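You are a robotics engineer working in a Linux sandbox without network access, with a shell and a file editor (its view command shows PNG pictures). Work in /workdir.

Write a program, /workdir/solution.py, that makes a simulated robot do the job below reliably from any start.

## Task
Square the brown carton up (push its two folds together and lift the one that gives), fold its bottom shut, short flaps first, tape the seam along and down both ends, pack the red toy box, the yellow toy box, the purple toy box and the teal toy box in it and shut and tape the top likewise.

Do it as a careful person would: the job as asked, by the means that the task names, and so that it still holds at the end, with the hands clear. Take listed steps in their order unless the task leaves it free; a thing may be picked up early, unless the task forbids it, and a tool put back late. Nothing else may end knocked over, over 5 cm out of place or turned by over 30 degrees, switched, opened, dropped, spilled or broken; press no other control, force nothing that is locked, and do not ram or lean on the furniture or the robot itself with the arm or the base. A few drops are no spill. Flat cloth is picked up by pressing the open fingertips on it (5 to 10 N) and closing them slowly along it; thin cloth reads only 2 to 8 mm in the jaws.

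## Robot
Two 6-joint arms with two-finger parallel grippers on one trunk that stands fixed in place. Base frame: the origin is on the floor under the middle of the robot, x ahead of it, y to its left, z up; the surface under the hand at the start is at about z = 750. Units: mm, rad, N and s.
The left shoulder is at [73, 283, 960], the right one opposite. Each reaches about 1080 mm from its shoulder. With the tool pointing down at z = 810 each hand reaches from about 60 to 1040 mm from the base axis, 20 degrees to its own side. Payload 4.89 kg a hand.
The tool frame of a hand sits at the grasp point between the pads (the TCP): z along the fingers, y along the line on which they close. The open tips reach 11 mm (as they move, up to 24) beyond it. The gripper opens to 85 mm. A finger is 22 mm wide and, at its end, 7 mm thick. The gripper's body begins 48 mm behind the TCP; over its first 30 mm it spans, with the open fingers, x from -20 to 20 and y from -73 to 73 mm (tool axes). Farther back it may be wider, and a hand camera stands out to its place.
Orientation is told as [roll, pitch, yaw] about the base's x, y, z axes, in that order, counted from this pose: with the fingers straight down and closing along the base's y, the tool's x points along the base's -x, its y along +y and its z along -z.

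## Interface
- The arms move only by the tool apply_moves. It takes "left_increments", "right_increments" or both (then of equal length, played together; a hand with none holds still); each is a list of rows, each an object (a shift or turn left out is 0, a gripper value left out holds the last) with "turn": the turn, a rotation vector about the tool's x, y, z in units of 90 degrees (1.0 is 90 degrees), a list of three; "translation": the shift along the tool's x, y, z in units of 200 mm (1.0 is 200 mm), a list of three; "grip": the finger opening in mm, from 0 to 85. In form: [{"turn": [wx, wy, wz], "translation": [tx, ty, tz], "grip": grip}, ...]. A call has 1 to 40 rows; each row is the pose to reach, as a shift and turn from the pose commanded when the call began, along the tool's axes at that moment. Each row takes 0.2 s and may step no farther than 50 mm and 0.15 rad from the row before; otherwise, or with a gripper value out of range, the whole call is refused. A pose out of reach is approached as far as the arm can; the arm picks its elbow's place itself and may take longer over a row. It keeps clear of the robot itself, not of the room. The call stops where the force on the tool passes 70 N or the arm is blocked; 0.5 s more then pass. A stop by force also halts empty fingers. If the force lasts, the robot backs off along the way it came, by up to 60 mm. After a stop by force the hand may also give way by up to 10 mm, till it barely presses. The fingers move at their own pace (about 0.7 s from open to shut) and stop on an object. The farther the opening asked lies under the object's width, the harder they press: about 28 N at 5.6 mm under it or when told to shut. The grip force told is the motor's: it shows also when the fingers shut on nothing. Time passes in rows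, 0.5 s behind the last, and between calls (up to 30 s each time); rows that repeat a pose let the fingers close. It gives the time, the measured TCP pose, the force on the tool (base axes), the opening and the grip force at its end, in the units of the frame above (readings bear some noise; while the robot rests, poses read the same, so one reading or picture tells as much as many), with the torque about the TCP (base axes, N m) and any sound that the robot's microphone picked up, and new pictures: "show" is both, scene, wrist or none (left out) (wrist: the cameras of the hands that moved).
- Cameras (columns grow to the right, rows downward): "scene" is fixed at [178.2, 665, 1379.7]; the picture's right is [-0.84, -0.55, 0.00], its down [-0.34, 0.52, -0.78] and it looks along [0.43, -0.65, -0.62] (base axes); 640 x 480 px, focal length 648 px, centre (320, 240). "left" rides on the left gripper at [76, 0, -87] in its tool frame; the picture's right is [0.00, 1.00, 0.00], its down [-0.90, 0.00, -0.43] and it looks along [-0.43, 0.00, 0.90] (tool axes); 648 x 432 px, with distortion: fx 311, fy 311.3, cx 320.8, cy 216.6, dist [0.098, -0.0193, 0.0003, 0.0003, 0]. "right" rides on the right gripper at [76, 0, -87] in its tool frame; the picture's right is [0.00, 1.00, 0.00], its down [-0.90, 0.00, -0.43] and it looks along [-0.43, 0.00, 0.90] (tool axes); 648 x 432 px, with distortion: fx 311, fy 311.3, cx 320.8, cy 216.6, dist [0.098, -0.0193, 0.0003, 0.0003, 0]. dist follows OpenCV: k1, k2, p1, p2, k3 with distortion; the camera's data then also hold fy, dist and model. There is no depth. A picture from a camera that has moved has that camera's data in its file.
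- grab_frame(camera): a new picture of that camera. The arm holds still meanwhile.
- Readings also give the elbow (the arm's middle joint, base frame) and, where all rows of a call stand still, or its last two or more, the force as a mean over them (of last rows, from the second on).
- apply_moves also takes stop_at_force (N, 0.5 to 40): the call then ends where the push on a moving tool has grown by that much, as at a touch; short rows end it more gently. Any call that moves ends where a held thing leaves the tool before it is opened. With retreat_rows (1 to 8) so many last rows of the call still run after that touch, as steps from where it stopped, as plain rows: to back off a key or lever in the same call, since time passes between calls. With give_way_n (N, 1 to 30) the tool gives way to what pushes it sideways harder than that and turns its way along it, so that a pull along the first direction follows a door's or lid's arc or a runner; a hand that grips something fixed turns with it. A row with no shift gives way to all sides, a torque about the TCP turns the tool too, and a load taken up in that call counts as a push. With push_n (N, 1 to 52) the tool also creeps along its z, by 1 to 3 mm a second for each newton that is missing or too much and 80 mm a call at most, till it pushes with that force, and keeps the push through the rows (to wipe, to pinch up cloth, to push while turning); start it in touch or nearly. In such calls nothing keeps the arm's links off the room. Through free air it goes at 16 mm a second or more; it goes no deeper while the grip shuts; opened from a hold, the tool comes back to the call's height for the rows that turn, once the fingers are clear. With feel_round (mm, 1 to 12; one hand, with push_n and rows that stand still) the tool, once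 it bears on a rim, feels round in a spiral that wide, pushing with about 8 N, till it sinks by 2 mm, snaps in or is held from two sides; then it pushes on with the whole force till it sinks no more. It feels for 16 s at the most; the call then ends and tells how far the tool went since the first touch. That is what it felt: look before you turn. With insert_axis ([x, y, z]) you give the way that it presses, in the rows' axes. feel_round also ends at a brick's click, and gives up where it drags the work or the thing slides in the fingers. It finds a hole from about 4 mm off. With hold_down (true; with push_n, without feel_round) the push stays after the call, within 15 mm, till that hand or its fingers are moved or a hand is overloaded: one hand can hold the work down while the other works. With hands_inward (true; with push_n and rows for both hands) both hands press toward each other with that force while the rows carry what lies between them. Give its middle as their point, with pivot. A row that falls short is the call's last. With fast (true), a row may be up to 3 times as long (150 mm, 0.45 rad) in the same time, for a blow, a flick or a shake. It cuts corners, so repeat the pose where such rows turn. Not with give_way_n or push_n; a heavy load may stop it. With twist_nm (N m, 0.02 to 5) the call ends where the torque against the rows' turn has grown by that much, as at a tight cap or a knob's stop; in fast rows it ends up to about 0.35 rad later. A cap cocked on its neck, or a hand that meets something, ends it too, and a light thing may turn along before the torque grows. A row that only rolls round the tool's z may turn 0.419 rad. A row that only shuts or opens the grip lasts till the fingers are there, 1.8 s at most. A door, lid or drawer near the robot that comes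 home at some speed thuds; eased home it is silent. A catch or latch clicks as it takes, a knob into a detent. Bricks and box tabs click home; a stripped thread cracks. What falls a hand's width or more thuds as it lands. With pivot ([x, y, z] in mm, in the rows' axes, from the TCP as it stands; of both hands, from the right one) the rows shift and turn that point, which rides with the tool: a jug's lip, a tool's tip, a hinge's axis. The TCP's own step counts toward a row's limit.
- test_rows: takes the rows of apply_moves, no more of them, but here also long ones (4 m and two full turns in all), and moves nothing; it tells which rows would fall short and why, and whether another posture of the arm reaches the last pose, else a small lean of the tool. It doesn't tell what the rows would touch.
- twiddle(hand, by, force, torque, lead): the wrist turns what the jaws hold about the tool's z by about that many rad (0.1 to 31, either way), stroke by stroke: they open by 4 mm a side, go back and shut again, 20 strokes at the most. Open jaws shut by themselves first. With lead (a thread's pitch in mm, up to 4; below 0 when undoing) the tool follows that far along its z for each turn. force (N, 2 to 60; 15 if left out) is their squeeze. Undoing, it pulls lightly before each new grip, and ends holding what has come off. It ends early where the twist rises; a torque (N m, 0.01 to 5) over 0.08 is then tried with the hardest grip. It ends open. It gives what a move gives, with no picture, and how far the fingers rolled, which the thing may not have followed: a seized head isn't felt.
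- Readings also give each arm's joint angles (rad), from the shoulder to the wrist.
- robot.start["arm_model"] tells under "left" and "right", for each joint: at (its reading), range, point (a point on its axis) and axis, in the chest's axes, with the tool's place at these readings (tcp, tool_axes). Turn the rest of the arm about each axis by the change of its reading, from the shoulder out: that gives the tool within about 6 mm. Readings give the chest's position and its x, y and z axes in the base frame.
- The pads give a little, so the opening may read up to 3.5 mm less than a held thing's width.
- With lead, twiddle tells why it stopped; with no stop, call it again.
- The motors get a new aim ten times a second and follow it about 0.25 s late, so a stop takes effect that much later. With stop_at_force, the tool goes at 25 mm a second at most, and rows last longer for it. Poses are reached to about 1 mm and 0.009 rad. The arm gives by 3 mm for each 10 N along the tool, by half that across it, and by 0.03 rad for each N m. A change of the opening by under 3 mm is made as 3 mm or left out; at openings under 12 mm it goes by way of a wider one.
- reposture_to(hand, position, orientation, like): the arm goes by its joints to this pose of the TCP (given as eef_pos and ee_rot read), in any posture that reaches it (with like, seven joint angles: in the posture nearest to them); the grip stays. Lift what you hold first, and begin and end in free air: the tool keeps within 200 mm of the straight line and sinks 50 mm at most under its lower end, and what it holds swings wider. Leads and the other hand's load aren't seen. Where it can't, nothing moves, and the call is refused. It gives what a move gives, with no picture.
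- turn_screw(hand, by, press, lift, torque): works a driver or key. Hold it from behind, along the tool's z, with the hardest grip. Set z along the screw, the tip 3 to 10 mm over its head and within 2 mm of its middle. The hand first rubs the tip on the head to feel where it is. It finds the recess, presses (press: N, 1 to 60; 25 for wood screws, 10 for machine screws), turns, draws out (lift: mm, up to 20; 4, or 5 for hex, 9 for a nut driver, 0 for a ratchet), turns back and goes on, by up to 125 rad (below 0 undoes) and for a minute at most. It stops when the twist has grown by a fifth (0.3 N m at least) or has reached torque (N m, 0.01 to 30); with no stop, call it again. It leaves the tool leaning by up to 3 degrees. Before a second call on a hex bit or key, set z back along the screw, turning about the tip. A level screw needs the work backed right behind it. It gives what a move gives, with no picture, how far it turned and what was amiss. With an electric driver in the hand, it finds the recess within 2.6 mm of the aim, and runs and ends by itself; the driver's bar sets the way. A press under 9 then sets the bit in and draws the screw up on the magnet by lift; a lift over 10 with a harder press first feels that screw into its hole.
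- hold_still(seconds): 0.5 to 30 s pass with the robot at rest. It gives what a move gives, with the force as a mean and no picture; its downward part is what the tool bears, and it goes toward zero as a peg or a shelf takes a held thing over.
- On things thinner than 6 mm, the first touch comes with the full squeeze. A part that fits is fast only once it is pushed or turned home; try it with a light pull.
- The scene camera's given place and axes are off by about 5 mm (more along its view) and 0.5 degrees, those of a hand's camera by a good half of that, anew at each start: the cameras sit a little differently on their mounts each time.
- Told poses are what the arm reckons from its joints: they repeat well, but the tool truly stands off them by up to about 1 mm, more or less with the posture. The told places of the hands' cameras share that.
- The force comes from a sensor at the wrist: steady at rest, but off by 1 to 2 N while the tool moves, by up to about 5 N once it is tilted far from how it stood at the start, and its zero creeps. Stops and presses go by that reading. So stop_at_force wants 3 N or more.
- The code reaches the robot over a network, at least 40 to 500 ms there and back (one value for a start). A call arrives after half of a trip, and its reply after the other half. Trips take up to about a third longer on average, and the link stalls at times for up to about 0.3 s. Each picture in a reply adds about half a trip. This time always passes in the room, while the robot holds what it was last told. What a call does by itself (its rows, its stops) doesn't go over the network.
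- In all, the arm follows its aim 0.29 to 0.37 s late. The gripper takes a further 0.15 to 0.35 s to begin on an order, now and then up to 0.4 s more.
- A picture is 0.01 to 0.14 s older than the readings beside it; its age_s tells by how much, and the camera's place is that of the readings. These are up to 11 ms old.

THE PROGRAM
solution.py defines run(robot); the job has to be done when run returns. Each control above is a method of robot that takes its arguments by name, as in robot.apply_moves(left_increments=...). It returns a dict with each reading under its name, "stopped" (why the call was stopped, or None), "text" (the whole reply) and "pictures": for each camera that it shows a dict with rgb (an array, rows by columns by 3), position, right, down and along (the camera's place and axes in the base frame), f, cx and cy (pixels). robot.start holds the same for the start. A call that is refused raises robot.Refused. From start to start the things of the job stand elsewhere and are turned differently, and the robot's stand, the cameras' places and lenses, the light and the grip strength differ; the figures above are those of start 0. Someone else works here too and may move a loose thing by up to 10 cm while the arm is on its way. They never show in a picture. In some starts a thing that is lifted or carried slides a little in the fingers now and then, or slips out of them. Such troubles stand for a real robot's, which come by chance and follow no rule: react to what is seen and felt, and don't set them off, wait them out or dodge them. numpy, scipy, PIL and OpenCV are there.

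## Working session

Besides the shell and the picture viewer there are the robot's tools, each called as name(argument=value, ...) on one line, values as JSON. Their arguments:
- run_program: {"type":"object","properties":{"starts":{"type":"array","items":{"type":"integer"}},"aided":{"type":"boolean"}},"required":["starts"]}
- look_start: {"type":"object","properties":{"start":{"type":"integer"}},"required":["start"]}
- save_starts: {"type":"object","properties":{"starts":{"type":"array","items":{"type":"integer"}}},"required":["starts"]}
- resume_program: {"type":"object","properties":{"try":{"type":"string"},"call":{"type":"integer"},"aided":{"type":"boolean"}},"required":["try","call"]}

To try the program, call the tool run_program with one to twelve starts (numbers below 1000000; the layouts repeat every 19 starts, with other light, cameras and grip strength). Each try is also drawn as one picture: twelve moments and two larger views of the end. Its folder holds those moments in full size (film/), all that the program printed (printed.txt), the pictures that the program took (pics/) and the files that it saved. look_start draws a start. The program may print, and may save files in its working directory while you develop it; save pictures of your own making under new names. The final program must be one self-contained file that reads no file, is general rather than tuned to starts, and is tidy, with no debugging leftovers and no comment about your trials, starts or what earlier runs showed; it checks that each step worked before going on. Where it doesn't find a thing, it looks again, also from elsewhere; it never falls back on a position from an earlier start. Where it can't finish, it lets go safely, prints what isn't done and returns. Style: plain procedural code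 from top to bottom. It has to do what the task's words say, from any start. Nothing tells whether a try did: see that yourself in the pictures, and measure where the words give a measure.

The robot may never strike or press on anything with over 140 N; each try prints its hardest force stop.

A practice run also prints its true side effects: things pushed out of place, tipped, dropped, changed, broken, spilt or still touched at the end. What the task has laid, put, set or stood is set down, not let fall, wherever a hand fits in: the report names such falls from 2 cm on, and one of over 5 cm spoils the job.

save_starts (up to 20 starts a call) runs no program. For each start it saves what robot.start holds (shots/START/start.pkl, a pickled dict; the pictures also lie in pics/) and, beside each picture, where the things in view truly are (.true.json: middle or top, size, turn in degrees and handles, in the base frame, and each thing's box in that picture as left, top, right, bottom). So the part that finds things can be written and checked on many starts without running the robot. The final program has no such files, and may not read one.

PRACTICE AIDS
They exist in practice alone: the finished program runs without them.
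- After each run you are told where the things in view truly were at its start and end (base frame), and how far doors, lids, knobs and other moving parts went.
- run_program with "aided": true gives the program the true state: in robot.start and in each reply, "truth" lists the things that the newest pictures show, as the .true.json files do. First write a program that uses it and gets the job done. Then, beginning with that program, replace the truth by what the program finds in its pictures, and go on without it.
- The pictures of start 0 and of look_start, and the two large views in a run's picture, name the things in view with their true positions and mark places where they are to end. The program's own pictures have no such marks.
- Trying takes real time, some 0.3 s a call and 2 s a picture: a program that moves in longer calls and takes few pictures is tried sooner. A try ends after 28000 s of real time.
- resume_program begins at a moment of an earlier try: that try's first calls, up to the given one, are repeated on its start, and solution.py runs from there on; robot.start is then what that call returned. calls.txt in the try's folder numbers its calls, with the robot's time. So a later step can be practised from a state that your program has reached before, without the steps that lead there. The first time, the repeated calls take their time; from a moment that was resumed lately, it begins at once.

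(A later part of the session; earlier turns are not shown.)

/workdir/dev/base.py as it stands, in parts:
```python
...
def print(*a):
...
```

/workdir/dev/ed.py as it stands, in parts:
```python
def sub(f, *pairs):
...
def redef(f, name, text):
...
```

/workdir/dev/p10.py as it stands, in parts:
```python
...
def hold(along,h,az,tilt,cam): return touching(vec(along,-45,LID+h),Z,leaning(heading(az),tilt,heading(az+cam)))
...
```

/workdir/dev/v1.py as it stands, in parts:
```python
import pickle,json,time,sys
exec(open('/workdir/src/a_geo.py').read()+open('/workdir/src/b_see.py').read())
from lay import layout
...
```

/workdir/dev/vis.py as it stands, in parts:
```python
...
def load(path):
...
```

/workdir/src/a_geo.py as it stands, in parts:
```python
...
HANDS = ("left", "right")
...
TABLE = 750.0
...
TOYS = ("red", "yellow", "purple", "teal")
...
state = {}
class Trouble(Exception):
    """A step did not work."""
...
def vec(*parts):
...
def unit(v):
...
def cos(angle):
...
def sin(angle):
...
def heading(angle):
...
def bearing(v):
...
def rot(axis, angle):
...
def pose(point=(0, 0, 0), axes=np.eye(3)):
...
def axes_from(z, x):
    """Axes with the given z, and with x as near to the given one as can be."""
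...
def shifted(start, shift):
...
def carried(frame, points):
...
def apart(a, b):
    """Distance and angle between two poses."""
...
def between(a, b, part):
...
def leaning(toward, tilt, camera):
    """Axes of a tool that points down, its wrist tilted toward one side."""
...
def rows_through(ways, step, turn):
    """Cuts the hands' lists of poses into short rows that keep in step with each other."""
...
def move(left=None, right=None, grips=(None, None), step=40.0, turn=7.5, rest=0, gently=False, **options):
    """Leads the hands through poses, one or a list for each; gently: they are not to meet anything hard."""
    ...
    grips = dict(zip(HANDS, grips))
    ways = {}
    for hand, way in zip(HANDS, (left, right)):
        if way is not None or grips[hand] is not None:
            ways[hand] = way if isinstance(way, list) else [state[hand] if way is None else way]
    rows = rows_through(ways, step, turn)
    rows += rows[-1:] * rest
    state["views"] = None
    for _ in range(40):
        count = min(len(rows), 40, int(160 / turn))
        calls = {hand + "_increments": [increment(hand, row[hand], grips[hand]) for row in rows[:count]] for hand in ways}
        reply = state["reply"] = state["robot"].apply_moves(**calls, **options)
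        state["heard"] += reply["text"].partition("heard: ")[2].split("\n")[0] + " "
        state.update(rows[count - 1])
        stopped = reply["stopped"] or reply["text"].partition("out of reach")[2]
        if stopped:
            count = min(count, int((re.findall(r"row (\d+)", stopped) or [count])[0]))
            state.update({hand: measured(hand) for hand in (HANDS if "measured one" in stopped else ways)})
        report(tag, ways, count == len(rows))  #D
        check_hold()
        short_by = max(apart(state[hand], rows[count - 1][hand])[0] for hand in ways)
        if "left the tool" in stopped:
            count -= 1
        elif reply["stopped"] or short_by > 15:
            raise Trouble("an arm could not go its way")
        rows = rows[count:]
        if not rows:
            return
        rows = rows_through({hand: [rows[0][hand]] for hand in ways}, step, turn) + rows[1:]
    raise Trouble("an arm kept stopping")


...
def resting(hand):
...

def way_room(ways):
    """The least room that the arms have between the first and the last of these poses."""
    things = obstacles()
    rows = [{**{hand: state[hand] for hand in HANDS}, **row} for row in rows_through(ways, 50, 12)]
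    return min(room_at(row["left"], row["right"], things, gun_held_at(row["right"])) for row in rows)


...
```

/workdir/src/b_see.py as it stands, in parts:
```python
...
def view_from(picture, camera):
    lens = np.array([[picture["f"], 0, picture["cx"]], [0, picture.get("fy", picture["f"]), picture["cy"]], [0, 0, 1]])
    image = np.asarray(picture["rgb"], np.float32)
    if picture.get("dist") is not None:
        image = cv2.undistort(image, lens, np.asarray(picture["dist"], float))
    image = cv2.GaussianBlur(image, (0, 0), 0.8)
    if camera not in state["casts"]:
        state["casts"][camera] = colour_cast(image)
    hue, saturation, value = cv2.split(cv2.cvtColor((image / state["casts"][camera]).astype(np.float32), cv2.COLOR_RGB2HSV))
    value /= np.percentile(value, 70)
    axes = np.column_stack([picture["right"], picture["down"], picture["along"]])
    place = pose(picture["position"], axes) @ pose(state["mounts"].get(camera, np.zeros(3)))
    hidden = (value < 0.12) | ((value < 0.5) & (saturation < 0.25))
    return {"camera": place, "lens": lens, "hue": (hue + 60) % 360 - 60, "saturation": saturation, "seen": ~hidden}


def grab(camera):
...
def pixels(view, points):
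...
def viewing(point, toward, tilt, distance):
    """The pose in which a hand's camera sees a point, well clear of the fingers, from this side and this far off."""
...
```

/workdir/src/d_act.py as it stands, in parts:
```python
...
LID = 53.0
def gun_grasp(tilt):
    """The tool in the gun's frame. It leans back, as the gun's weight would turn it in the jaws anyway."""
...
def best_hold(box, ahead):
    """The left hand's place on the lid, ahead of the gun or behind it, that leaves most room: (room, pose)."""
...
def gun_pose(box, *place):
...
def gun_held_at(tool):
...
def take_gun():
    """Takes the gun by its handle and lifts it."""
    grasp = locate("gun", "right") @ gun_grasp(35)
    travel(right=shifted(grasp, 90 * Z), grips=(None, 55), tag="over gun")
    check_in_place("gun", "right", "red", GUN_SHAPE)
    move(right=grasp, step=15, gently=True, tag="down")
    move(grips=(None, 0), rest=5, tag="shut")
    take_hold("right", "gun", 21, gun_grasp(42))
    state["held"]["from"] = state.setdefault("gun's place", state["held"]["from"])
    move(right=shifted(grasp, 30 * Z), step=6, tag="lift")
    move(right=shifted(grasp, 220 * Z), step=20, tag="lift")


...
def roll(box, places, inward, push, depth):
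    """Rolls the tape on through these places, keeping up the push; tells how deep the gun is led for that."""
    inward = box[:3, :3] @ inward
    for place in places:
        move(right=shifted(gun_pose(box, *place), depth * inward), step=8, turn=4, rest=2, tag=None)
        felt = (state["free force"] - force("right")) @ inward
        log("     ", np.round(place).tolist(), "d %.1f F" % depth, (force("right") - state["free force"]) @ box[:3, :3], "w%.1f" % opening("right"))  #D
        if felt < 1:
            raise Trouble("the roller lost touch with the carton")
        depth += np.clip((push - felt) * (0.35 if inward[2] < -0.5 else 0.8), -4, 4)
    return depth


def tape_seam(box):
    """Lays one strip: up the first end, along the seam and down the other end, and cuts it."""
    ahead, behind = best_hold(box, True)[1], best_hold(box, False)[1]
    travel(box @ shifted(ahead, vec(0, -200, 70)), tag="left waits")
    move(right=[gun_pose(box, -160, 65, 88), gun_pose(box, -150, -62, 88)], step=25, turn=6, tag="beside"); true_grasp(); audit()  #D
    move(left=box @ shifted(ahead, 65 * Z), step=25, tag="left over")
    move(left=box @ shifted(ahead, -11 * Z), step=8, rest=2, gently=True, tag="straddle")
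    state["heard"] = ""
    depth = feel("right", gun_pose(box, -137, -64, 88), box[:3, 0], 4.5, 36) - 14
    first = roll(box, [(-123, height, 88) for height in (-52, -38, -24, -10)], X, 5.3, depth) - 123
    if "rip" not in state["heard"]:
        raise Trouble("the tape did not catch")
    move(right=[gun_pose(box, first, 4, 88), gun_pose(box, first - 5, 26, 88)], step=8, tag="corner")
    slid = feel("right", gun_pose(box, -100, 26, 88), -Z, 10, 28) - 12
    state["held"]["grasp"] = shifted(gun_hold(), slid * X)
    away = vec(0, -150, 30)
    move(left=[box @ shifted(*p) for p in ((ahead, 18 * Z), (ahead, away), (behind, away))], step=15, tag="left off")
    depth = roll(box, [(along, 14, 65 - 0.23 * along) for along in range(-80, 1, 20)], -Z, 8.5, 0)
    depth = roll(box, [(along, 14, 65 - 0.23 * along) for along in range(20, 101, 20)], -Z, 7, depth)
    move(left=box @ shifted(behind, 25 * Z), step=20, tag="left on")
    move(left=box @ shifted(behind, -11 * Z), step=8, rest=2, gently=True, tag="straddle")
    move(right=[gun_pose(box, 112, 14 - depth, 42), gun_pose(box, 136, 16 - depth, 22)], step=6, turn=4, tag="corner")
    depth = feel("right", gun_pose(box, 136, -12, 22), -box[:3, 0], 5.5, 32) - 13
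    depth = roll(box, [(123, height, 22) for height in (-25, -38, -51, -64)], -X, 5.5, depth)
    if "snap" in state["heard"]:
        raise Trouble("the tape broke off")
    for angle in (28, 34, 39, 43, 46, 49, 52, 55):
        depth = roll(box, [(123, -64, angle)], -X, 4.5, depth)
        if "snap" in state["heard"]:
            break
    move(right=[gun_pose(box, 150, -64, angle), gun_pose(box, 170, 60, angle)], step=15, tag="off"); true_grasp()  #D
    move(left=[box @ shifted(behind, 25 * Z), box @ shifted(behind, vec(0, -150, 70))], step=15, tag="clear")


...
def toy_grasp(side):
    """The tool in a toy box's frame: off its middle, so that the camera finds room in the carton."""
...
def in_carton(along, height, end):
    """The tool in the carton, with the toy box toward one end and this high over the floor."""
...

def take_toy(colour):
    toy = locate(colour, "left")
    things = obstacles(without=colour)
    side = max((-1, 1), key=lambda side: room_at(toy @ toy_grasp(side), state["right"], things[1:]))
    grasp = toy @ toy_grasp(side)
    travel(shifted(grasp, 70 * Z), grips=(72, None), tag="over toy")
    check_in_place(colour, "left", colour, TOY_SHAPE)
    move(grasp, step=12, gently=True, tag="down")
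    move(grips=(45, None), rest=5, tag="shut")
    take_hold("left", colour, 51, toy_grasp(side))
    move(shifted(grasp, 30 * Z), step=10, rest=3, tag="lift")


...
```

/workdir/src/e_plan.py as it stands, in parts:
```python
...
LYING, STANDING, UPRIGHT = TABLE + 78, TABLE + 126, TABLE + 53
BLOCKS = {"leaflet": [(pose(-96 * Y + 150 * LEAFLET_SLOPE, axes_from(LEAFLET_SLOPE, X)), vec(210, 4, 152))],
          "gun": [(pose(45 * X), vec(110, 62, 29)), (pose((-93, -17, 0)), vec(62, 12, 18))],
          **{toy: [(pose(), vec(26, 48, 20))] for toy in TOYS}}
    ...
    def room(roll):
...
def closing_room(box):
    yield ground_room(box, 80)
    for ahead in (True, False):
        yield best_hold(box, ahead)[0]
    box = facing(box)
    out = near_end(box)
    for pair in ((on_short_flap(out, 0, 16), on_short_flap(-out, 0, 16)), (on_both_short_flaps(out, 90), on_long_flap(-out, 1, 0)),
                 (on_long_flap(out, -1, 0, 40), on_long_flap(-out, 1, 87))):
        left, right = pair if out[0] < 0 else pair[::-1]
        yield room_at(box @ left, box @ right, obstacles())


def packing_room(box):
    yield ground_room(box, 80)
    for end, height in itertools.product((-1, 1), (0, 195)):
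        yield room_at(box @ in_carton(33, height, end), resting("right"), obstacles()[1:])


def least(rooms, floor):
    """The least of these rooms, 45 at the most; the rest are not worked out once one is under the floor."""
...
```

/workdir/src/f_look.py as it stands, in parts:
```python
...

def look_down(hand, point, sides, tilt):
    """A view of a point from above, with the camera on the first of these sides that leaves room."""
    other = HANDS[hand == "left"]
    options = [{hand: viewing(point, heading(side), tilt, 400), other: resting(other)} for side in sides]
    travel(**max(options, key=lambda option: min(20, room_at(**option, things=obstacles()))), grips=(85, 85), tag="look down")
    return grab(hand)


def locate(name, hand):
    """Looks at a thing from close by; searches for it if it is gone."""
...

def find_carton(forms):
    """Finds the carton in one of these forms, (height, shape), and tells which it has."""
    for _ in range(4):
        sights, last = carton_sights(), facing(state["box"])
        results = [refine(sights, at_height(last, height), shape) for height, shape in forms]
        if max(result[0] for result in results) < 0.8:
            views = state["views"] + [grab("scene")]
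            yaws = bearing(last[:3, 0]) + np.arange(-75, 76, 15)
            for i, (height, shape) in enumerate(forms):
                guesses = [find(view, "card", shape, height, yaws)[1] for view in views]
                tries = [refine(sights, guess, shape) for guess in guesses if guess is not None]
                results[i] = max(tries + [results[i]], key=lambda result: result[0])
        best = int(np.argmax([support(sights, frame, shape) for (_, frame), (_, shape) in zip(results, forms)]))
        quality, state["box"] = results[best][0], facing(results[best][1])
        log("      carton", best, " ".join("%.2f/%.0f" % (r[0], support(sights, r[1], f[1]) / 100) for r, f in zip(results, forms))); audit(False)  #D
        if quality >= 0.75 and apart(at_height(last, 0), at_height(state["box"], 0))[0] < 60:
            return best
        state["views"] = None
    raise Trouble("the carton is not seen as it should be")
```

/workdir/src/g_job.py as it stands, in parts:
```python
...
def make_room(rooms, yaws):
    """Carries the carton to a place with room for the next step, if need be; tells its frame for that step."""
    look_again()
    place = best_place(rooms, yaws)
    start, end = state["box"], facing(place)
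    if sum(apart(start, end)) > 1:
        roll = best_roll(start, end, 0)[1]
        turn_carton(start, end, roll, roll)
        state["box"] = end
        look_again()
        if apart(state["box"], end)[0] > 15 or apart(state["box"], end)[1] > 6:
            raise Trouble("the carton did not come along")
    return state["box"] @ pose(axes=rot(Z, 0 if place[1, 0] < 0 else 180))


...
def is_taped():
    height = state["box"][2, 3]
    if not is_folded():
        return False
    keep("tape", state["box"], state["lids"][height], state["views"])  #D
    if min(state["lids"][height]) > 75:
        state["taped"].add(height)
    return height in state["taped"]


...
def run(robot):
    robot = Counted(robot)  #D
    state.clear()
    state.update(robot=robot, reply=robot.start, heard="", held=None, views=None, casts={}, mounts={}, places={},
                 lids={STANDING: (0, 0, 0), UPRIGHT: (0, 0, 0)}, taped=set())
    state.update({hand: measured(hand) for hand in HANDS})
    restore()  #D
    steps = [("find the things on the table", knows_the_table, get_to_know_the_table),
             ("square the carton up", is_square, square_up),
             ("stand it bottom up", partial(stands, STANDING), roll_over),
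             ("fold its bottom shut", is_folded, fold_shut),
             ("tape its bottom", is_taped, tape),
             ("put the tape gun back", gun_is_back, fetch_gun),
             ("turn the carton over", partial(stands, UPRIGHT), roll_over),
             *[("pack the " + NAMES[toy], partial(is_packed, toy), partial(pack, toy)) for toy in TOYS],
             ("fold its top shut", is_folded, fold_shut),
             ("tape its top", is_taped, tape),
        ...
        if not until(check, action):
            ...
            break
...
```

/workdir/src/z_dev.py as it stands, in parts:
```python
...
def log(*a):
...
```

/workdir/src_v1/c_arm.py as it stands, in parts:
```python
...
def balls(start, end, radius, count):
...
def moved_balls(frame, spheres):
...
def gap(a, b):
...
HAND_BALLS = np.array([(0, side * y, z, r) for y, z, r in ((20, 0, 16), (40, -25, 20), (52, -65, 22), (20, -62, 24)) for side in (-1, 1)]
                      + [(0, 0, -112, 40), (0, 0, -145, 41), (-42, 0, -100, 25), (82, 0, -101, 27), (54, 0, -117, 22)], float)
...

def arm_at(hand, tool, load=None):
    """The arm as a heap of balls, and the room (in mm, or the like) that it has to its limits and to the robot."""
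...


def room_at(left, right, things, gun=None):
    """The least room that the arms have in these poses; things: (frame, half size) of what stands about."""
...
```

View /workdir/view/out.png

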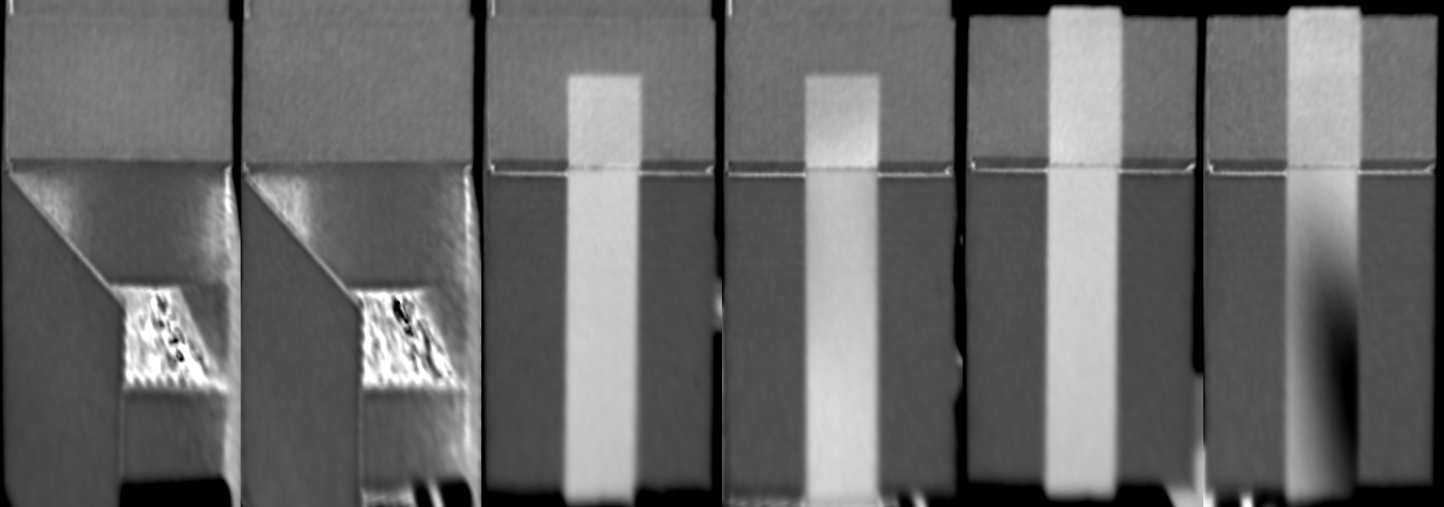

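```bash
cd /workdir; for s in 2 3 4; do echo "## $s"; grep -n -m3 -B4 "TROUBLE" runs/063_start$s/log.txt | cut -c1-260 | head -12; done; cat dev/p7.py | head -30; python3 - <<'E'
import pickle,numpy as np
L=pickle.load(open('/workdir/dev/layouts.pkl','rb'))
print(type(L)); print(L[0] if not isinstance(L,dict) else list(L.items())[0])
s=pickle.load(open('/workdir/shots/0/start.pkl','rb'))
print(s['arm_model']['right'])
E
```

```text
## 2
283-      found red 0.95 378,-40,88 err -0.1,-0.5,-0.3
284-      route 16 room -10 Rmast
285-#294 t687 over toy | L 385,73,1079 F0,0,-0 w72 TXT left hand out of reach, approached as far as the arm can: row 16 (row 16: joint 6 at its end (1 is at the shoulder); short by 10.0 mm and 0.052 rad)
286-#295 t688 over toy | L 386,73,1080 F0,0,0 w72 TXT left hand out of reach, approached as far as the arm can: row 1 (row 1: joint 6 at its end (1 is at the shoulder); short by 18.0 mm and 0.087 rad)
287:TROUBLE an arm could not go its way
--
298-      found red 0.95 378,-39,88 err 0.2,-0.2,-0.1
299-      route 16 room -9 Rmast
300-#309 t720 over toy | L 385,73,1078 F-0,0,-0 w72 TXT left hand out of reach, approached as far as the arm can: row 16 (row 16: joint 6 at its end (1 is at the shoulder); short by 10.0 mm and 0.052 rad)
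301-#310 t722 over toy | L 386,74,1079 F-0,-1,-0 w72 TXT left hand out of reach, approached as far as the arm can: row 1 (row 1: joint 6 at its end (1 is at the shoulder); short by 18.0 mm and 0.087 rad)
302:TROUBLE an arm could not go its way
--
## 3
133-      here 23
134-      route 16 room -113 Rfar
135-#135 t297 look down | L 380,280,1100 F-0,1,-0 w85 | R 883,-385,1074 F-1,0,-0 w85 TXT right hand out of reach, approached as far as the arm can: row 11 (row 11: joint 3 at its end (1 is at the shoulder); short by 7.0 mm and 0.035 rad)
136-#136 t298 look down | L 372,319,1103 F-0,1,-0 w85 | R 884,-386,1074 F-1,0,-0 w85 TXT right hand out of reach, approached as far as the arm can: row 1 (row 1: joint 3 at its end (1 is at the shoulder); short by 20.0 mm and 0.105 rad)
137:TROUBLE an arm could not go its way
--
185-      found gun 0.89 1015,-423,55 
186-      route 16 room -115 Rfar
187-#185 t355 look down | L 454,396,1135 F0,-0,-0 w85 | R 865,-410,1111 F-1,0,0 w85 TXT right hand out of reach, approached as far as the arm can: row 9 (row 9: joint 3 at its end (1 is at the shoulder); short by 12.0 mm and 0.017 rad)
188-#186 t356 look down | L 432,426,1133 F0,-0,-0 w85 | R 866,-411,1109 F-1,1,-0 w85 TXT right hand out of reach, approached as far as the arm can: row 1 (row 1: joint 3 at its end (1 is at the shoulder); short by 32.0 mm and 0.07 rad)
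189:TROUBLE an arm could not go its way
--
## 4
165-#176 t400 look at carton | L 471,-21,1076 F-1,-2,1 w85 | R 247,-271,1077 F1,-0,-1 w85 TXT right hand out of reach, approached as far as the arm can: row 1 (row 1: the arm can't take that pose from this posture; short by 12.0 mm and 0.07 rad)
166-#177 t402 look at carton | L 471,-21,1076 F-1,-2,1 w85 | R 247,-271,1077 F1,-1,-0 w85 TXT right hand out of reach, approached as far as the arm can: row 1 (row 1: the arm can't take that pose from this posture; short by 12.0 mm and 0.07 rad)
167-#178 t403 look at carton | L 471,-21,1076 F-1,-2,1 w85 | R 247,-271,1077 F2,-1,-0 w85 TXT right hand out of reach, approached as far as the arm can: row 1 (row 1: the arm can't take that pose from this posture; short by 12.0 mm and 0.07 rad)
168-#179 t404 look at carton | L 471,-21,1076 F-1,-2,1 w85 | R 247,-271,1077 F1,-1,-0 w85 TXT right hand out of reach, approached as far as the arm can: row 1 (row 1: the arm can't take that pose from this posture; short by 12.0 mm and 0.07 rad)
169:TROUBLE an arm kept stopping
--
207-#219 t452  | R 236,-265,1110 F1,-1,-1 w85 TXT right hand out of reach, approached as far as the arm can: row 1 (row 1: the arm can't take that pose from this posture; short by 8.0 mm and 0.0 rad)
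208-#220 t453  | R 236,-265,1111 F1,-0,-1 w85 TXT right hand out of reach, approached as far as the arm can: row 1 (row 1: the arm can't take that pose from this posture; short by 8.0 mm and 0.0 rad)
209-#221 t454  | R 236,-265,1111 F2,-1,-1 w85 TXT right hand out of reach, approached as far as the arm can: row 1 (row 1: the arm can't take that pose from this posture; short by 9.0 mm and 0.017 rad)
210-#222 t455  | R 236,-265,1111 F2,-1,-1 w85 TXT right hand out of reach, approached as far as the arm can: row 1 (row 1: the arm can't take that pose from this posture; short by 9.0 mm and 0.0 rad)
211:TROUBLE in back off an arm kept stopping
212-#223 t457  | L 477,4,1113 F-1,-2,1 w85
import pickle,time,glob,sys
exec(''.join(open(f).read() for f in sorted(glob.glob('/workdir/src/[a-e]_*.py'))))
L=pickle.load(open('/workdir/dev/layouts.pkl','rb'))
G={2:(516,-671),3:(1016,-428),5:(466,-521),6:(466,-471),8:(416,-521),9:(416,-521),11:(516,-521),12:(466,-421),14:(566,-671),15:(516,-621),17:(566,-621),18:(466,-521)}
def setup(k):
    l=L[k]; state.update(leaflet=l['leaflet'],toys={c:l[c] for c in TOYS},gun=placed(*G[k],779,55 if k==3 else 10) if k in G else l['gun']); return l['flat']
f=lambda r:'%.0f@%.0f,%.0f,%.0f'%(r[0],*r[1][:2,3],bearing(r[1][:3,0]))
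if __name__=='__main__':
  for k in range(int(sys.argv[1]),19,2):
    flat=setup(k); t0=time.time()
    F=best_place(flat,(-90,-80,-100,-70,-110,-55,-40),130,flip_room); W=best_place(flat,(-130,-120,-140,-110,150,135,165),80,work_room)
    tube=at_height(flat@pose((-185+SLIDE+105-50,0,0)),LYING)
    flip_room(F[1],F[0]+.01); whyf=state['why']
    work_room(W[1],W[0]+.01); why=state['why']
    print(k,'flat',f((0,flat)),'F',f(F),whyf,'g%.0f'%ground_room(F[1],130,flat),'W',f(W),why,'g%.0f'%ground_room(W[1],80,flat),'first %.0f %d'%best_roll(tube,at_height(F[1],STANDING),90),'or %.0f %d'%best_roll(tube,at_height(F[1],LYING),0),'carry %.0f %d'%best_roll(at_height(F[1],UPRIGHT),facing(at_height(W[1],UPRIGHT)),0),'%.0fs'%(time.time()-t0),flush=True)
<class 'dict'>
(0, {'flat': array([[-8.71557427e-02,  9.96194698e-01,  0.00000000e+00,
         5.14463319e+02],
       [-9.96194698e-01, -8.71557427e-02,  0.00000000e+00,
        -2.84714602e+02],
       [ 0.00000000e+00,  0.00000000e+00,  1.00000000e+00,
         7.50000000e+02],
       [ 0.00000000e+00,  0.00000000e+00,  0.00000000e+00,
         1.00000000e+00]]), 'gun': array([[ 9.84807753e-01, -1.73648178e-01,  0.00000000e+00,
         5.16000000e+02],
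       [ 1.73648178e-01,  9.84807753e-01,  0.00000000e+00,
        -5.71000000e+02],
       [ 0.00000000e+00,  0.00000000e+00,  1.00000000e+00,
         7.79000000e+02],
       [ 0.00000000e+00,  0.00000000e+00,  0.00000000e+00,
         1.00000000e+00]]), 'leaflet': array([[ 8.71557427e-02,  9.96194698e-01,  0.00000000e+00,
         8.56000000e+02],
       [-9.96194698e-01,  8.71557427e-02,  0.00000000e+00,
        -1.69000000e+02],
       [ 0.00000000e+00,  0.00000000e+00,  1.00000000e+00,
         7.50000000e+02],
       [ 0.00000000e+00,  0.00000000e+00,  0.00000000e+00,
         1.00000000e+00]]), 'red': array([[-9.87688341e-01, -1.56434465e-01,  0.00000000e+00,
         4.06000000e+02],
       [ 1.56434465e-01, -9.87688341e-01,  0.00000000e+00,
         6.40000000e+01],
       [ 0.00000000e+00,  0.00000000e+00,  1.00000000e+00,
         7.70000000e+02],
       [ 0.00000000e+00,  0.00000000e+00,  0.00000000e+00,
         1.00000000e+00]]), 'yellow': array([[-6.81998360e-01,  7.31353702e-01,  0.00000000e+00,
         4.65000000e+02],
       [-7.31353702e-01, -6.81998360e-01,  0.00000000e+00,
         2.61000000e+02],
       [ 0.00000000e+00,  0.00000000e+00,  1.00000000e+00,
         7.70000000e+02],
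       [ 0.00000000e+00,  0.00000000e+00,  0.00000000e+00,
         1.00000000e+00]]), 'purple': array([[ 1.73648178e-01, -9.84807753e-01,  0.00000000e+00,
         6.53000000e+02],
       [ 9.84807753e-01,  1.73648178e-01,  0.00000000e+00,
         7.90000000e+01],
       [ 0.00000000e+00,  0.00000000e+00,  1.00000000e+00,
         7.70000000e+02],
       [ 0.00000000e+00,  0.00000000e+00,  0.00000000e+00,
         1.00000000e+00]]), 'teal': array([[ 9.87688341e-01, -1.56434465e-01,  0.00000000e+00,
         5.38000000e+02],
       [ 1.56434465e-01,  9.87688341e-01,  0.00000000e+00,
         6.50000000e+01],
       [ 0.00000000e+00,  0.00000000e+00,  1.00000000e+00,
         7.70000000e+02],
       [ 0.00000000e+00,  0.00000000e+00,  0.00000000e+00,
         1.00000000e+00]])})
{'at': [0.0103, 0.10071, 0.0, 1.60972, 1.71095, 1.5708, 0.0103], 'range': [[-2.96706, 2.96706], [-1.65806, 1.95477], [0.0, 0.0], [0.03491, 2.86234], [-1.15192, 4.76475], [-2.96706, 2.96706], [-3.05433, 3.05433]], 'point': [[60.0, -420.0, 0.0], [58.6, -282.0, 0.0], [58.6, -282.0, 0.0], [102.7, -412.6, 422.8], [490.8, -408.6, 368.2], [489.5, -281.6, 368.2], [589.6, -280.6, 268.3]], 'axis': [[0.0, 0.0, 1.0], [-0.0102, 0.9999, 0.0], [0.0, 0.0, 0.0], [-0.0102, 0.9999, 0.0], [0.0102, -0.9999, 0.0], [-0.9999, -0.0102, -0.0004], [0.0004, 0.0, -1.0]], 'slides': [False, False, False, False, False, False, False], 'tcp': [589.6, -280.6, 126.2], 'tool_axes': [[-1.0, 0.0001, -0.0004], [0.0001, 1.0, 0.0], [0.0004, 0.0, -1.0]]}
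```

```bash
cd /workdir; sed -n 40,100p runs/063_start0/log.txt | cut -c1-170 | grep -v "^#.*\(loose\|free\|near\|set down\)"
```

```text
#42 t88 left away | L 539,-54,983 F-2,-0,1 w0
#43 t91 over | R 508,-351,878 e2/0.4 F-1,-2,6 w45
#45 t97 back | R 493,-484,1002 F1,0,0 w44
#46 t101 look at carton | L 476,-154,989 F-2,0,2 w85 | R 432,-545,989 F1,0,1 w85
      carton 3 0.66/436 0.72/534 0.89/911 0.92/1023 0.86/867
      audit #48 box err [-5.6  1.   0.5] -2.1 bW=100 lW=79 rW=79
      angle 81.0
      audit #48 box err [ 1.3  0.9 -0.5] -0.6 bW=100 lW=79 rW=79
==== #48 t101 cpu7 square the carton up
      carton 0 0.94/1047 0.66/505
      audit #48 box err [1.2 0.9 0.5] -0.4 bW=100 lW=79 rW=79
      carton 0 0.94/1047
      audit #48 box err [1.2 0.9 0.5] -0.4 bW=100 lW=79 rW=79
      here 8
      best 20 [ 508.6 -284.9  828. ] -100
#50 t126 beside | L 535,-191,886 F-2,0,1 w0 | R 497,-531,885 F1,2,2 w0
      audit #53 box err [1.2 0.9 0.5] -0.4 bW=100 lW=79 rW=79
#55 t131 squeeze | L 532,-227,836 e3/0.4 F-1,9,1 w0 | R 502,-495,836 e4/0.5 F-0,-6,4 w0
#56 t134 turn | L 539,-155,846 F-1,7,0 w0 | R 494,-419,845 e4/0.5 F-0,-6,2 w0
#61 t144 look at carton | L 490,-82,1028 F-2,-0,1 w85 | R 422,-469,1027 F1,0,1 w85
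      carton 0 0.95/966
      audit #63 box err [1.3 0.8 0.5] -0.1 bW=100 lW=79 rW=79
TROUBLE the carton did not come along
      peek #66 bW=100 lW=79 rW=79
#67 t146  | R 412,-492,1064 F1,0,-0 w85
#68 t148  | L 489,-57,1066 F-2,0,0 w85
#69 t152  | L 320,579,1121 F-0,-0,1 w85 | R 320,-580,1120 F0,-0,-1 w85
#70 t157 look at carton | L 488,-97,1028 F-1,-0,2 w85 | R 421,-485,1027 F1,-0,1 w85
      carton 0 0.95/961 0.69/502
      audit #72 box err [1.1 0.4 0.5] -0.3 bW=100 lW=79 rW=79
      carton 0 0.95/961
      audit #72 box err [1.1 0.4 0.5] -0.3 bW=100 lW=79 rW=79
      here 14
      best 25 [ 508.6 -284.9  828. ] -100
#74 t179 beside | L 543,-133,886 F-3,-0,1 w0 | R 484,-469,885 F1,2,2 w0
      audit #77 box err [1.1 0.4 0.5] -0.3 bW=100 lW=79 rW=79
#79 t184 squeeze | L 538,-169,836 e3/0.6 F-1,8,-0 w0 | R 491,-434,836 e4/0.2 F-1,-5,4 w0
#80 t187 turn | L 540,-155,845 e2/0.4 F-1,6,0 w0 | R 494,-419,845 e4/0.3 F-0,-5,2 w0
#85 t197 look at carton | L 490,-82,1027 F-2,0,2 w85 | R 423,-470,1027 F1,-0,0 w85
      carton 0 0.95/964
      audit #87 box err [ 0.8 -0.   0.5] -0.1 bW=100 lW=79 rW=79
#88 t201 beside | L 528,-130,886 F-2,1,1 w0 | R 470,-466,885 F1,-2,1 w0
      audit #91 box err [ 0.8 -0.   0.5] -0.1 bW=100 lW=79 rW=79
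#93 t207 squeeze | L 522,-165,836 e4/0.5 F-1,10,3 w0 | R 476,-431,835 e3/0.5 F-0,-9,2 w0
#94 t211 turn | L 537,-169,894 e3/0.4 F-2,6,0 w0 | R 492,-433,893 e3/0.3 F-0,-5,2 w0
#99 t221 look at carton | L 488,-96,1028 F-2,0,2 w85 | R 421,-484,1027 F1,-0,0 w85
      carton 1 0.75/525 0.96/927
      audit #101 box err [ 1.1 -0.7  0. ] 0.2 bW=91 lW=89 rW=89
==== #101 t221 cpu42 stand it bottom up
```

```bash
cd /workdir; for d in runs/05[4-9]* runs/06[0-2]*; do if grep -q "heard: snap" $d/log.txt 2>/dev/null; then echo "## $d"; grep -B3 -A1 -m1 "heard: snap" $d/log.txt | cut -c1-110; fi; done | head -70
```

```text
## runs/054_start1
#47 t300 corner | R 318,-60,1105 F-1.4,1.0,-4.8 w22 TXT heard: rip
#48 t302 free | R 318,-60,1081 F-1.5,0.8,-4.3 w22
#52 t309 None | R 326,-68,1080 e2/1.1 F-4.5,4.0,-3.9 w22 TXT heard: rip
#63 t325 None | R 335,-77,1081 e2/1.6 F-6.9,6.2,-1.1 w24 TXT heard: snap
      felt 7.6 at 26.0
## runs/057_start1
62 1.3 1.0 rip
68 1.2 1.4 rip
74 1.1 1.5 rip
#31 t330 None | R 363,-106,1115 F-1.1,0.0,-2.9 w22 TXT heard: snap
80 0.9 1.2 rip
## runs/058_start0
      [123, -64, 49] d 0.1 F [ 7.3 -1.8  2.3] w22.9
      [123, -64, 52] d -2.1 F [10.  -2.   4.9] w22.9
      [123, -64, 55] d -6.1 F [ 8.1 -2.1  4.4] w22.9
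#195 t395 off | R 342,-73,1169 e2/0.4 F0,-2,-4 w22 TXT heard: snap
      gun in hand #196 [ 2.6 -1.  -4.3] [-90.6 -16.7  -2.9] tilt 0.8 roller z -6.4 0
## runs/060_start0
96 1.6 1.1
#47 t381 free | R 461,-139,1228 F1,-1,-4 w22
[-0.7 -0.9 -0.1]
#48 t383 free | R 331,-67,1275 e2/0.1 F0,-2,-4 w22 TXT heard: snap
#49 t387 free | R 590,-211,1386 e3/0.3 F1,-1,-4 w22
```

```bash
cd /workdir; cat > dev/x1.py <<'E'
from ed import *
redef('c_arm.py','arm_at','''
def shoulder(hand):
    return vec(60, 420 if hand == "left" else -420, 960)


def arm_plane(hand, tool):
    """An arm's wrist, its way toward the other arm, its link before the wrist and its span from the shoulder to that link."""
    side, wrist = -1 if hand == "left" else 1, carried(tool, -242 * Z)
    offset = wrist - shoulder(hand)
    swing = bearing(offset) - side * np.degrees(np.arcsin(min(1, 134 / np.linalg.norm(offset[:2]))))
    ahead, inward = heading(swing), heading(swing + 90 * side)
    link = unit(np.cross(inward, tool[:3, 2])) * -side
    return wrist, inward, link, ahead * ((offset - 100 * link) @ ahead) + Z * (offset - 100 * link)[2]


def twist(hand, tool):
    """The angle of the arm's last joint."""
    return bearing(-arm_plane(hand, tool)[2] @ tool[:3, :3])


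def twisted(hand, tool, angle):
    return tool @ pose(axes=rot(Z, twist(hand, tool) - angle))


def arm_at(hand, tool, load=None):
    """The arm as a heap of balls, and the room (in mm, or the like) that it has to its limits and to the robot."""
    base = shoulder(hand)
    wrist, inward, link, reach = arm_plane(hand, tool)
    knuckle, span = wrist - 100 * link, np.linalg.norm(reach)
    bend = np.degrees(np.arccos(np.clip((span ** 2 - 425 ** 2 - 392 ** 2) / (2 * 425 * 392), -1, 1)))
    lift = np.degrees(np.arctan2(392 * sin(bend), 425 + 392 * cos(bend))) * np.sign(base[1])
    elbow = base + 425 * rot(inward, lift) @ unit(reach)
    upper = np.vstack([balls(base + 138 * inward, elbow + 138 * inward, 56, 9), balls(base - 140 * Z, base, 65, 3)])
    fore = np.vstack([balls(elbow + 120 * inward, elbow, 58, 3), balls(elbow, knuckle - 127 * inward, 43, 9),
                      balls(knuckle - 142 * inward, knuckle, 52, 4)])
    end = np.vstack([balls(knuckle, wrist, 48, 3), balls(wrist, wrist + 105 * tool[:3, 2], 42, 3), moved_balls(tool, HAND_BALLS)]
                    + ([] if load is None else [load]))
    free = np.vstack([fore, end])
    mast = (np.hypot(free[:, 0] + 20, free[:, 1]) - free[:, 3] - 75).min()
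    sideways = np.degrees(np.arcsin(min(1, abs(tool[:3, 2] @ inward))))
    limits = [(158 - bend) * 6, 815 - span, np.linalg.norm((wrist - base)[:2]) - 150,
              (80 - sideways) * 5, (170 - abs(bearing(-link @ tool[:3, :3]))) * 4]
    barred = [sum(apart(tool, failed)) - 50 for failed in state["barred"][hand]]
    state["why"] = dict(zip("own mast elbow far axis side roll barred".split(), [gap(end, upper), mast, *limits, min(barred + [99])]))  #D
    return np.vstack([upper, free]), min(gap(end, upper), mast, *limits, *barred)
''')
redef('a_geo.py','raised','''
def raised(hand, target, height, upright=False):
    """A pose over the target, drawn toward the shoulder where the arm does not reach so far."""
    axes = axes_from(-Z, target[:3, 0]) if upright else target[:3, :3]
    result = pose(target[:3, 3] + Z * max(0, height - target[2, 3]), axes)
    while np.linalg.norm(arm_plane(hand, result)[3]) > 800:
        result = shifted(result, -8 * heading(bearing(result[:3, 3] - shoulder(hand))))
    return result


def across(hand, start, end, count, bow):
    """Poses on the way to `end` on which the last joint turns evenly; bow: they swing round the shoulder."""
    first, last = twist(hand, start), twist(hand, end)
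    spokes = [(bearing(v), np.linalg.norm(v[:2])) for v in (start[:3, 3] - shoulder(hand), end[:3, 3] - shoulder(hand))]
    way = []
    for part in np.arange(1, count) / count:
        step = between(start, twisted(hand, end, first), part)
        if bow:
            angle, radius = vec(1 - part, part) @ spokes
            step[:2, 3] = (shoulder(hand) + radius * heading(angle))[:2]
        way.append(twisted(hand, step, first + part * (last - first)))
    return way + [end]
''')
redef('a_geo.py','travel','''
def route_to(hand, target, height, upright, detour, bow):
    """A way up, across and down; detour: it leads by the hand's place of rest."""
    if sum(apart(state[hand], target)) < 30:
        return [target]
    start, end = [raised(hand, p, height, upright) for p in (state[hand], target)]
    if detour:
        return [start] + across(hand, start, resting(hand), 2, bow) + across(hand, resting(hand), end, 2, bow) + [target]
    return [start] + across(hand, start, end, 4, bow) + [target]


def travel(left=None, right=None, height=1070, **options):
    """Takes the hands to these poses by the plainest route that leaves room."""
    targets = {hand: target for hand, target in zip(HANDS, (left, right)) if target is not None}
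    enough = min(8, way_room({hand: [state[hand]] for hand in HANDS}) - 2, room_with(targets, obstacles()) - 2)
    routes = []
    for more, upright, detours, bow in itertools.product((0, 70), (False, True), ((), ("left",), ("right",), HANDS), (False, True)):
        if set(detours) <= set(targets):
            route = {hand: route_to(hand, target, height + more, upright, hand in detours, bow) for hand, target in targets.items()}
            routes.append((way_room(route), route))
            if routes[-1][0] >= enough:
                break
    log("      route %d room %.0f of %.0f %s" % (len(routes), max(r[0] for r in routes), enough, options.get("tag"))) if len(routes) > 2 or routes[-1][0] < 8 else 0  #D
    move(**max(routes, key=lambda option: round(option[0]))[1], **options)
''')
redef('a_geo.py','way_room','''
def room_with(poses, things):
    """The room with the hands in these poses, or where they are, and with what they hold."""
    left, right = [poses.get(hand, state[hand]) for hand in HANDS]
    return room_at(left, right, things, gun_held_at(right))


def way_room(ways):
    """The least room that the arms have on these ways."""
    things = obstacles()
    return min(room_with(row, things) for row in rows_through(ways, 50, 12))
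''')
sub('a_geo.py','''    for _ in range(40):
        count = min''','''    stops = 0
    while rows:
        count = min''',
'''        short_by = max(apart(state[hand], rows[count - 1][hand])[0] for hand in ways)
        if "left the tool" in stopped:
            count -= 1
        elif reply["stopped"] or short_by > 15:
            raise Trouble("an arm could not go its way")
        rows = rows[count:]
        if not rows:
            return
        rows = rows_through({hand: [rows[0][hand]] for hand in ways}, step, turn) + rows[1:]
    raise Trouble("an arm kept stopping")
''','''        stops += bool(stopped)
        short_by, hand = max((apart(state[hand], rows[count - 1][hand])[0], hand) for hand in ways)
        if "left the tool" in stopped and stops < 9:
            count -= 1
        elif reply["stopped"]:
            raise Trouble("an arm met something")
        elif short_by > 15 or stops > 4:
            state["barred"][hand].append(rows[count - 1][hand])
            raise Trouble("the %s arm does not reach its way" % hand)
        rows = rows[count:]
        if rows:
            rows = rows_through({hand: [rows[0][hand]] for hand in ways}, step, turn) + rows[1:]
''')
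sub('g_job.py','lids={STANDING: (0, 0, 0), UPRIGHT: (0, 0, 0)}, taped=set())','barred={hand: [] for hand in HANDS}, lids={STANDING: (0, 0, 0), UPRIGHT: (0, 0, 0)}, taped=set())',
'[0] > 15 or apart(state["box"], end)[1] > 6','[0] > 28 or apart(state["box"], end)[1] > 6')
redef('e_plan.py','obstacles','''
def obstacles(without=None, box=None):
    """The table and the things on it, as (frame, half size); the carton only if its frame is given."""
    things = [(frame @ part, half) for name, frame in state["places"].items() if name != without for part, half in BLOCKS.get(name, [])]
    if box is not None:
        things.append((box, vec(113, 128, 78) if box[2, 3] == LYING else vec(113, 78, 128)))
    return [(pose((600, 0, TABLE - 50)), vec(330, 900, 50))] + things
''')
sub('e_plan.py','''        yield best_hold(box, ahead)[0]
''','''        yield best_hold(box, ahead)[0]
    yield room_at(resting("left"), state["places"]["gun"] @ gun_grasp(35), obstacles(box=box)[-1:]) + 10
''','''        yield room_at(box @ in_carton(33, height, end), resting("right"), obstacles()[1:])
''','''        yield room_at(box @ in_carton(33, height, end), resting("right"), obstacles()[1:])
    for colour in set(TOYS) & set(state["places"]):
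        yield best_grasp(colour, box)[0] + 10
''')
sub('d_act.py','''def take_toy(colour):
    toy = locate(colour, "left")
    things = obstacles(without=colour)
    side = max((-1, 1), key=lambda side: room_at(toy @ toy_grasp(side), state["right"], things[1:]))
    grasp = toy @ toy_grasp(side)
''','''def best_grasp(colour, box):
    """The side from which the left hand has most room to take a toy box, as (room, side)."""
    things = obstacles(without=colour, box=box)[1:]
    return max((room_at(state["places"][colour] @ toy_grasp(side), resting("right"), things), side) for side in (-1, 1))


def take_toy(colour, box):
    toy = locate(colour, "left")
    side = best_grasp(colour, box)[1]
    grasp = toy @ toy_grasp(side)
''','''    move(right=shifted(grasp, 220 * Z), step=20, tag="lift")''','''    move(right=raised("right", grasp, 1000), step=20, tag="lift")''',
'''    if "snap" in state["heard"]:
        raise Trouble("the tape broke off")
''','''    state["heard"] = ""
''','(-25, -38, -51, -64)], -X','(-24, -35, -46, -56)], -X','[(123, -64, angle)]','[(123, -56, angle)]','gun_pose(box, 150, -64, angle)','gun_pose(box, 150, -56, angle)',
'''(0.35 if inward[2] < -0.5 else 0.8)''','''(0.5 if inward[2] < -0.5 else 1.0)''')
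sub('g_job.py','take_toy(colour)','take_toy(colour, box)')
redef('f_look.py','look_down','''
def look_down(hand, point, sides, tilt):
    """A view of a point from above, with the camera on the first of these sides that leaves room, slanted more if need be."""
    other, things = HANDS[hand == "left"], obstacles(box=state.get("box"))
    options = [{hand: viewing(point, heading(side), tilt + more, distance), other: resting(other)}
               for more in (0, 12, 24) for distance in (400, 340) for side in sides]
    travel(**max(options, key=lambda option: min(20, room_at(**option, things=things))), grips=(85, 85), tag="look down")
    return grab(hand)
''')
sub('b_see.py','"saturation": saturation, "seen"','"saturation": saturation, "value": value, "seen"')
sub('f_look.py','''def find_carton(forms):''','''def shows_tape(view, box, spot):
    """Tells whether the carton's middle line is more orange at a spot than the card beside it, or shines."""
    at = pixels(view, carried(box, spot + np.outer((-12, 12, -42, 42), Y))).astype(np.float32)[None]
    saturation, value = [cv2.remap(view[key], at, None, cv2.INTER_LINEAR)[0] for key in ("saturation", "value")]
    return saturation[:2].min() > saturation[2:].max() + 0.07 or value[:2].min() > 1.15 * value[2:].max()


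def find_carton(forms):''')
sub('g_job.py','''    if min(state["lids"][height]) > 75:
        state["taped"].add(height)''','''    box, views = state["box"], state["views"]
    seam = [any(shows_tape(view, box, vec(along, 0, LID)) for view in views) for along in range(-100, 101, 20)]
    ends = [shows_tape(view, box, 112 * out + (LID - down) * Z) for view, out in zip(views, (-X, X)) for down in (12, 24, 36)]
    log("      tape", "".join("01"[int(s)] for s in ends[2::-1] + seam + ends[3:]))  #D
    if min(state["lids"][height]) > 75 and all(seam + ends):
        state["taped"].add(height)''')
E
cd dev; cp ../src/c_arm.py /tmp/c_old.py; python3 x1.py; cat > q2.py <<'E'
from pic import *
state['barred']={h:[] for h in HANDS}
new=arm_at
src=open('/tmp/c_old.py').read(); exec(src[src.index('def arm_at'):src.index('def room_at')].replace('def arm_at','def old'))
rng=np.random.default_rng(0); worst=0
for i in range(500):
    h=HANDS[i%2]; T=pose(rng.uniform((300,-500,800),(800,500,1100)),leaning(heading(rng.uniform(0,360)),rng.uniform(0,75),heading(rng.uniform(0,360))))
    a,ra=new(h,T); b,rb=old(h,T)
    if min(ra,rb)>0: worst=max(worst,np.abs(a-b).max())
    assert abs(twist(h,twisted(h,T,33))-33)<1e-6
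print(worst)
import time; t=time.time()
for i in range(300): room_at(T,T,[])
print((time.time()-t)/300)
E
python3 q2.py
```

```text
6.821210263296962e-13
0.0004453388849894206
```

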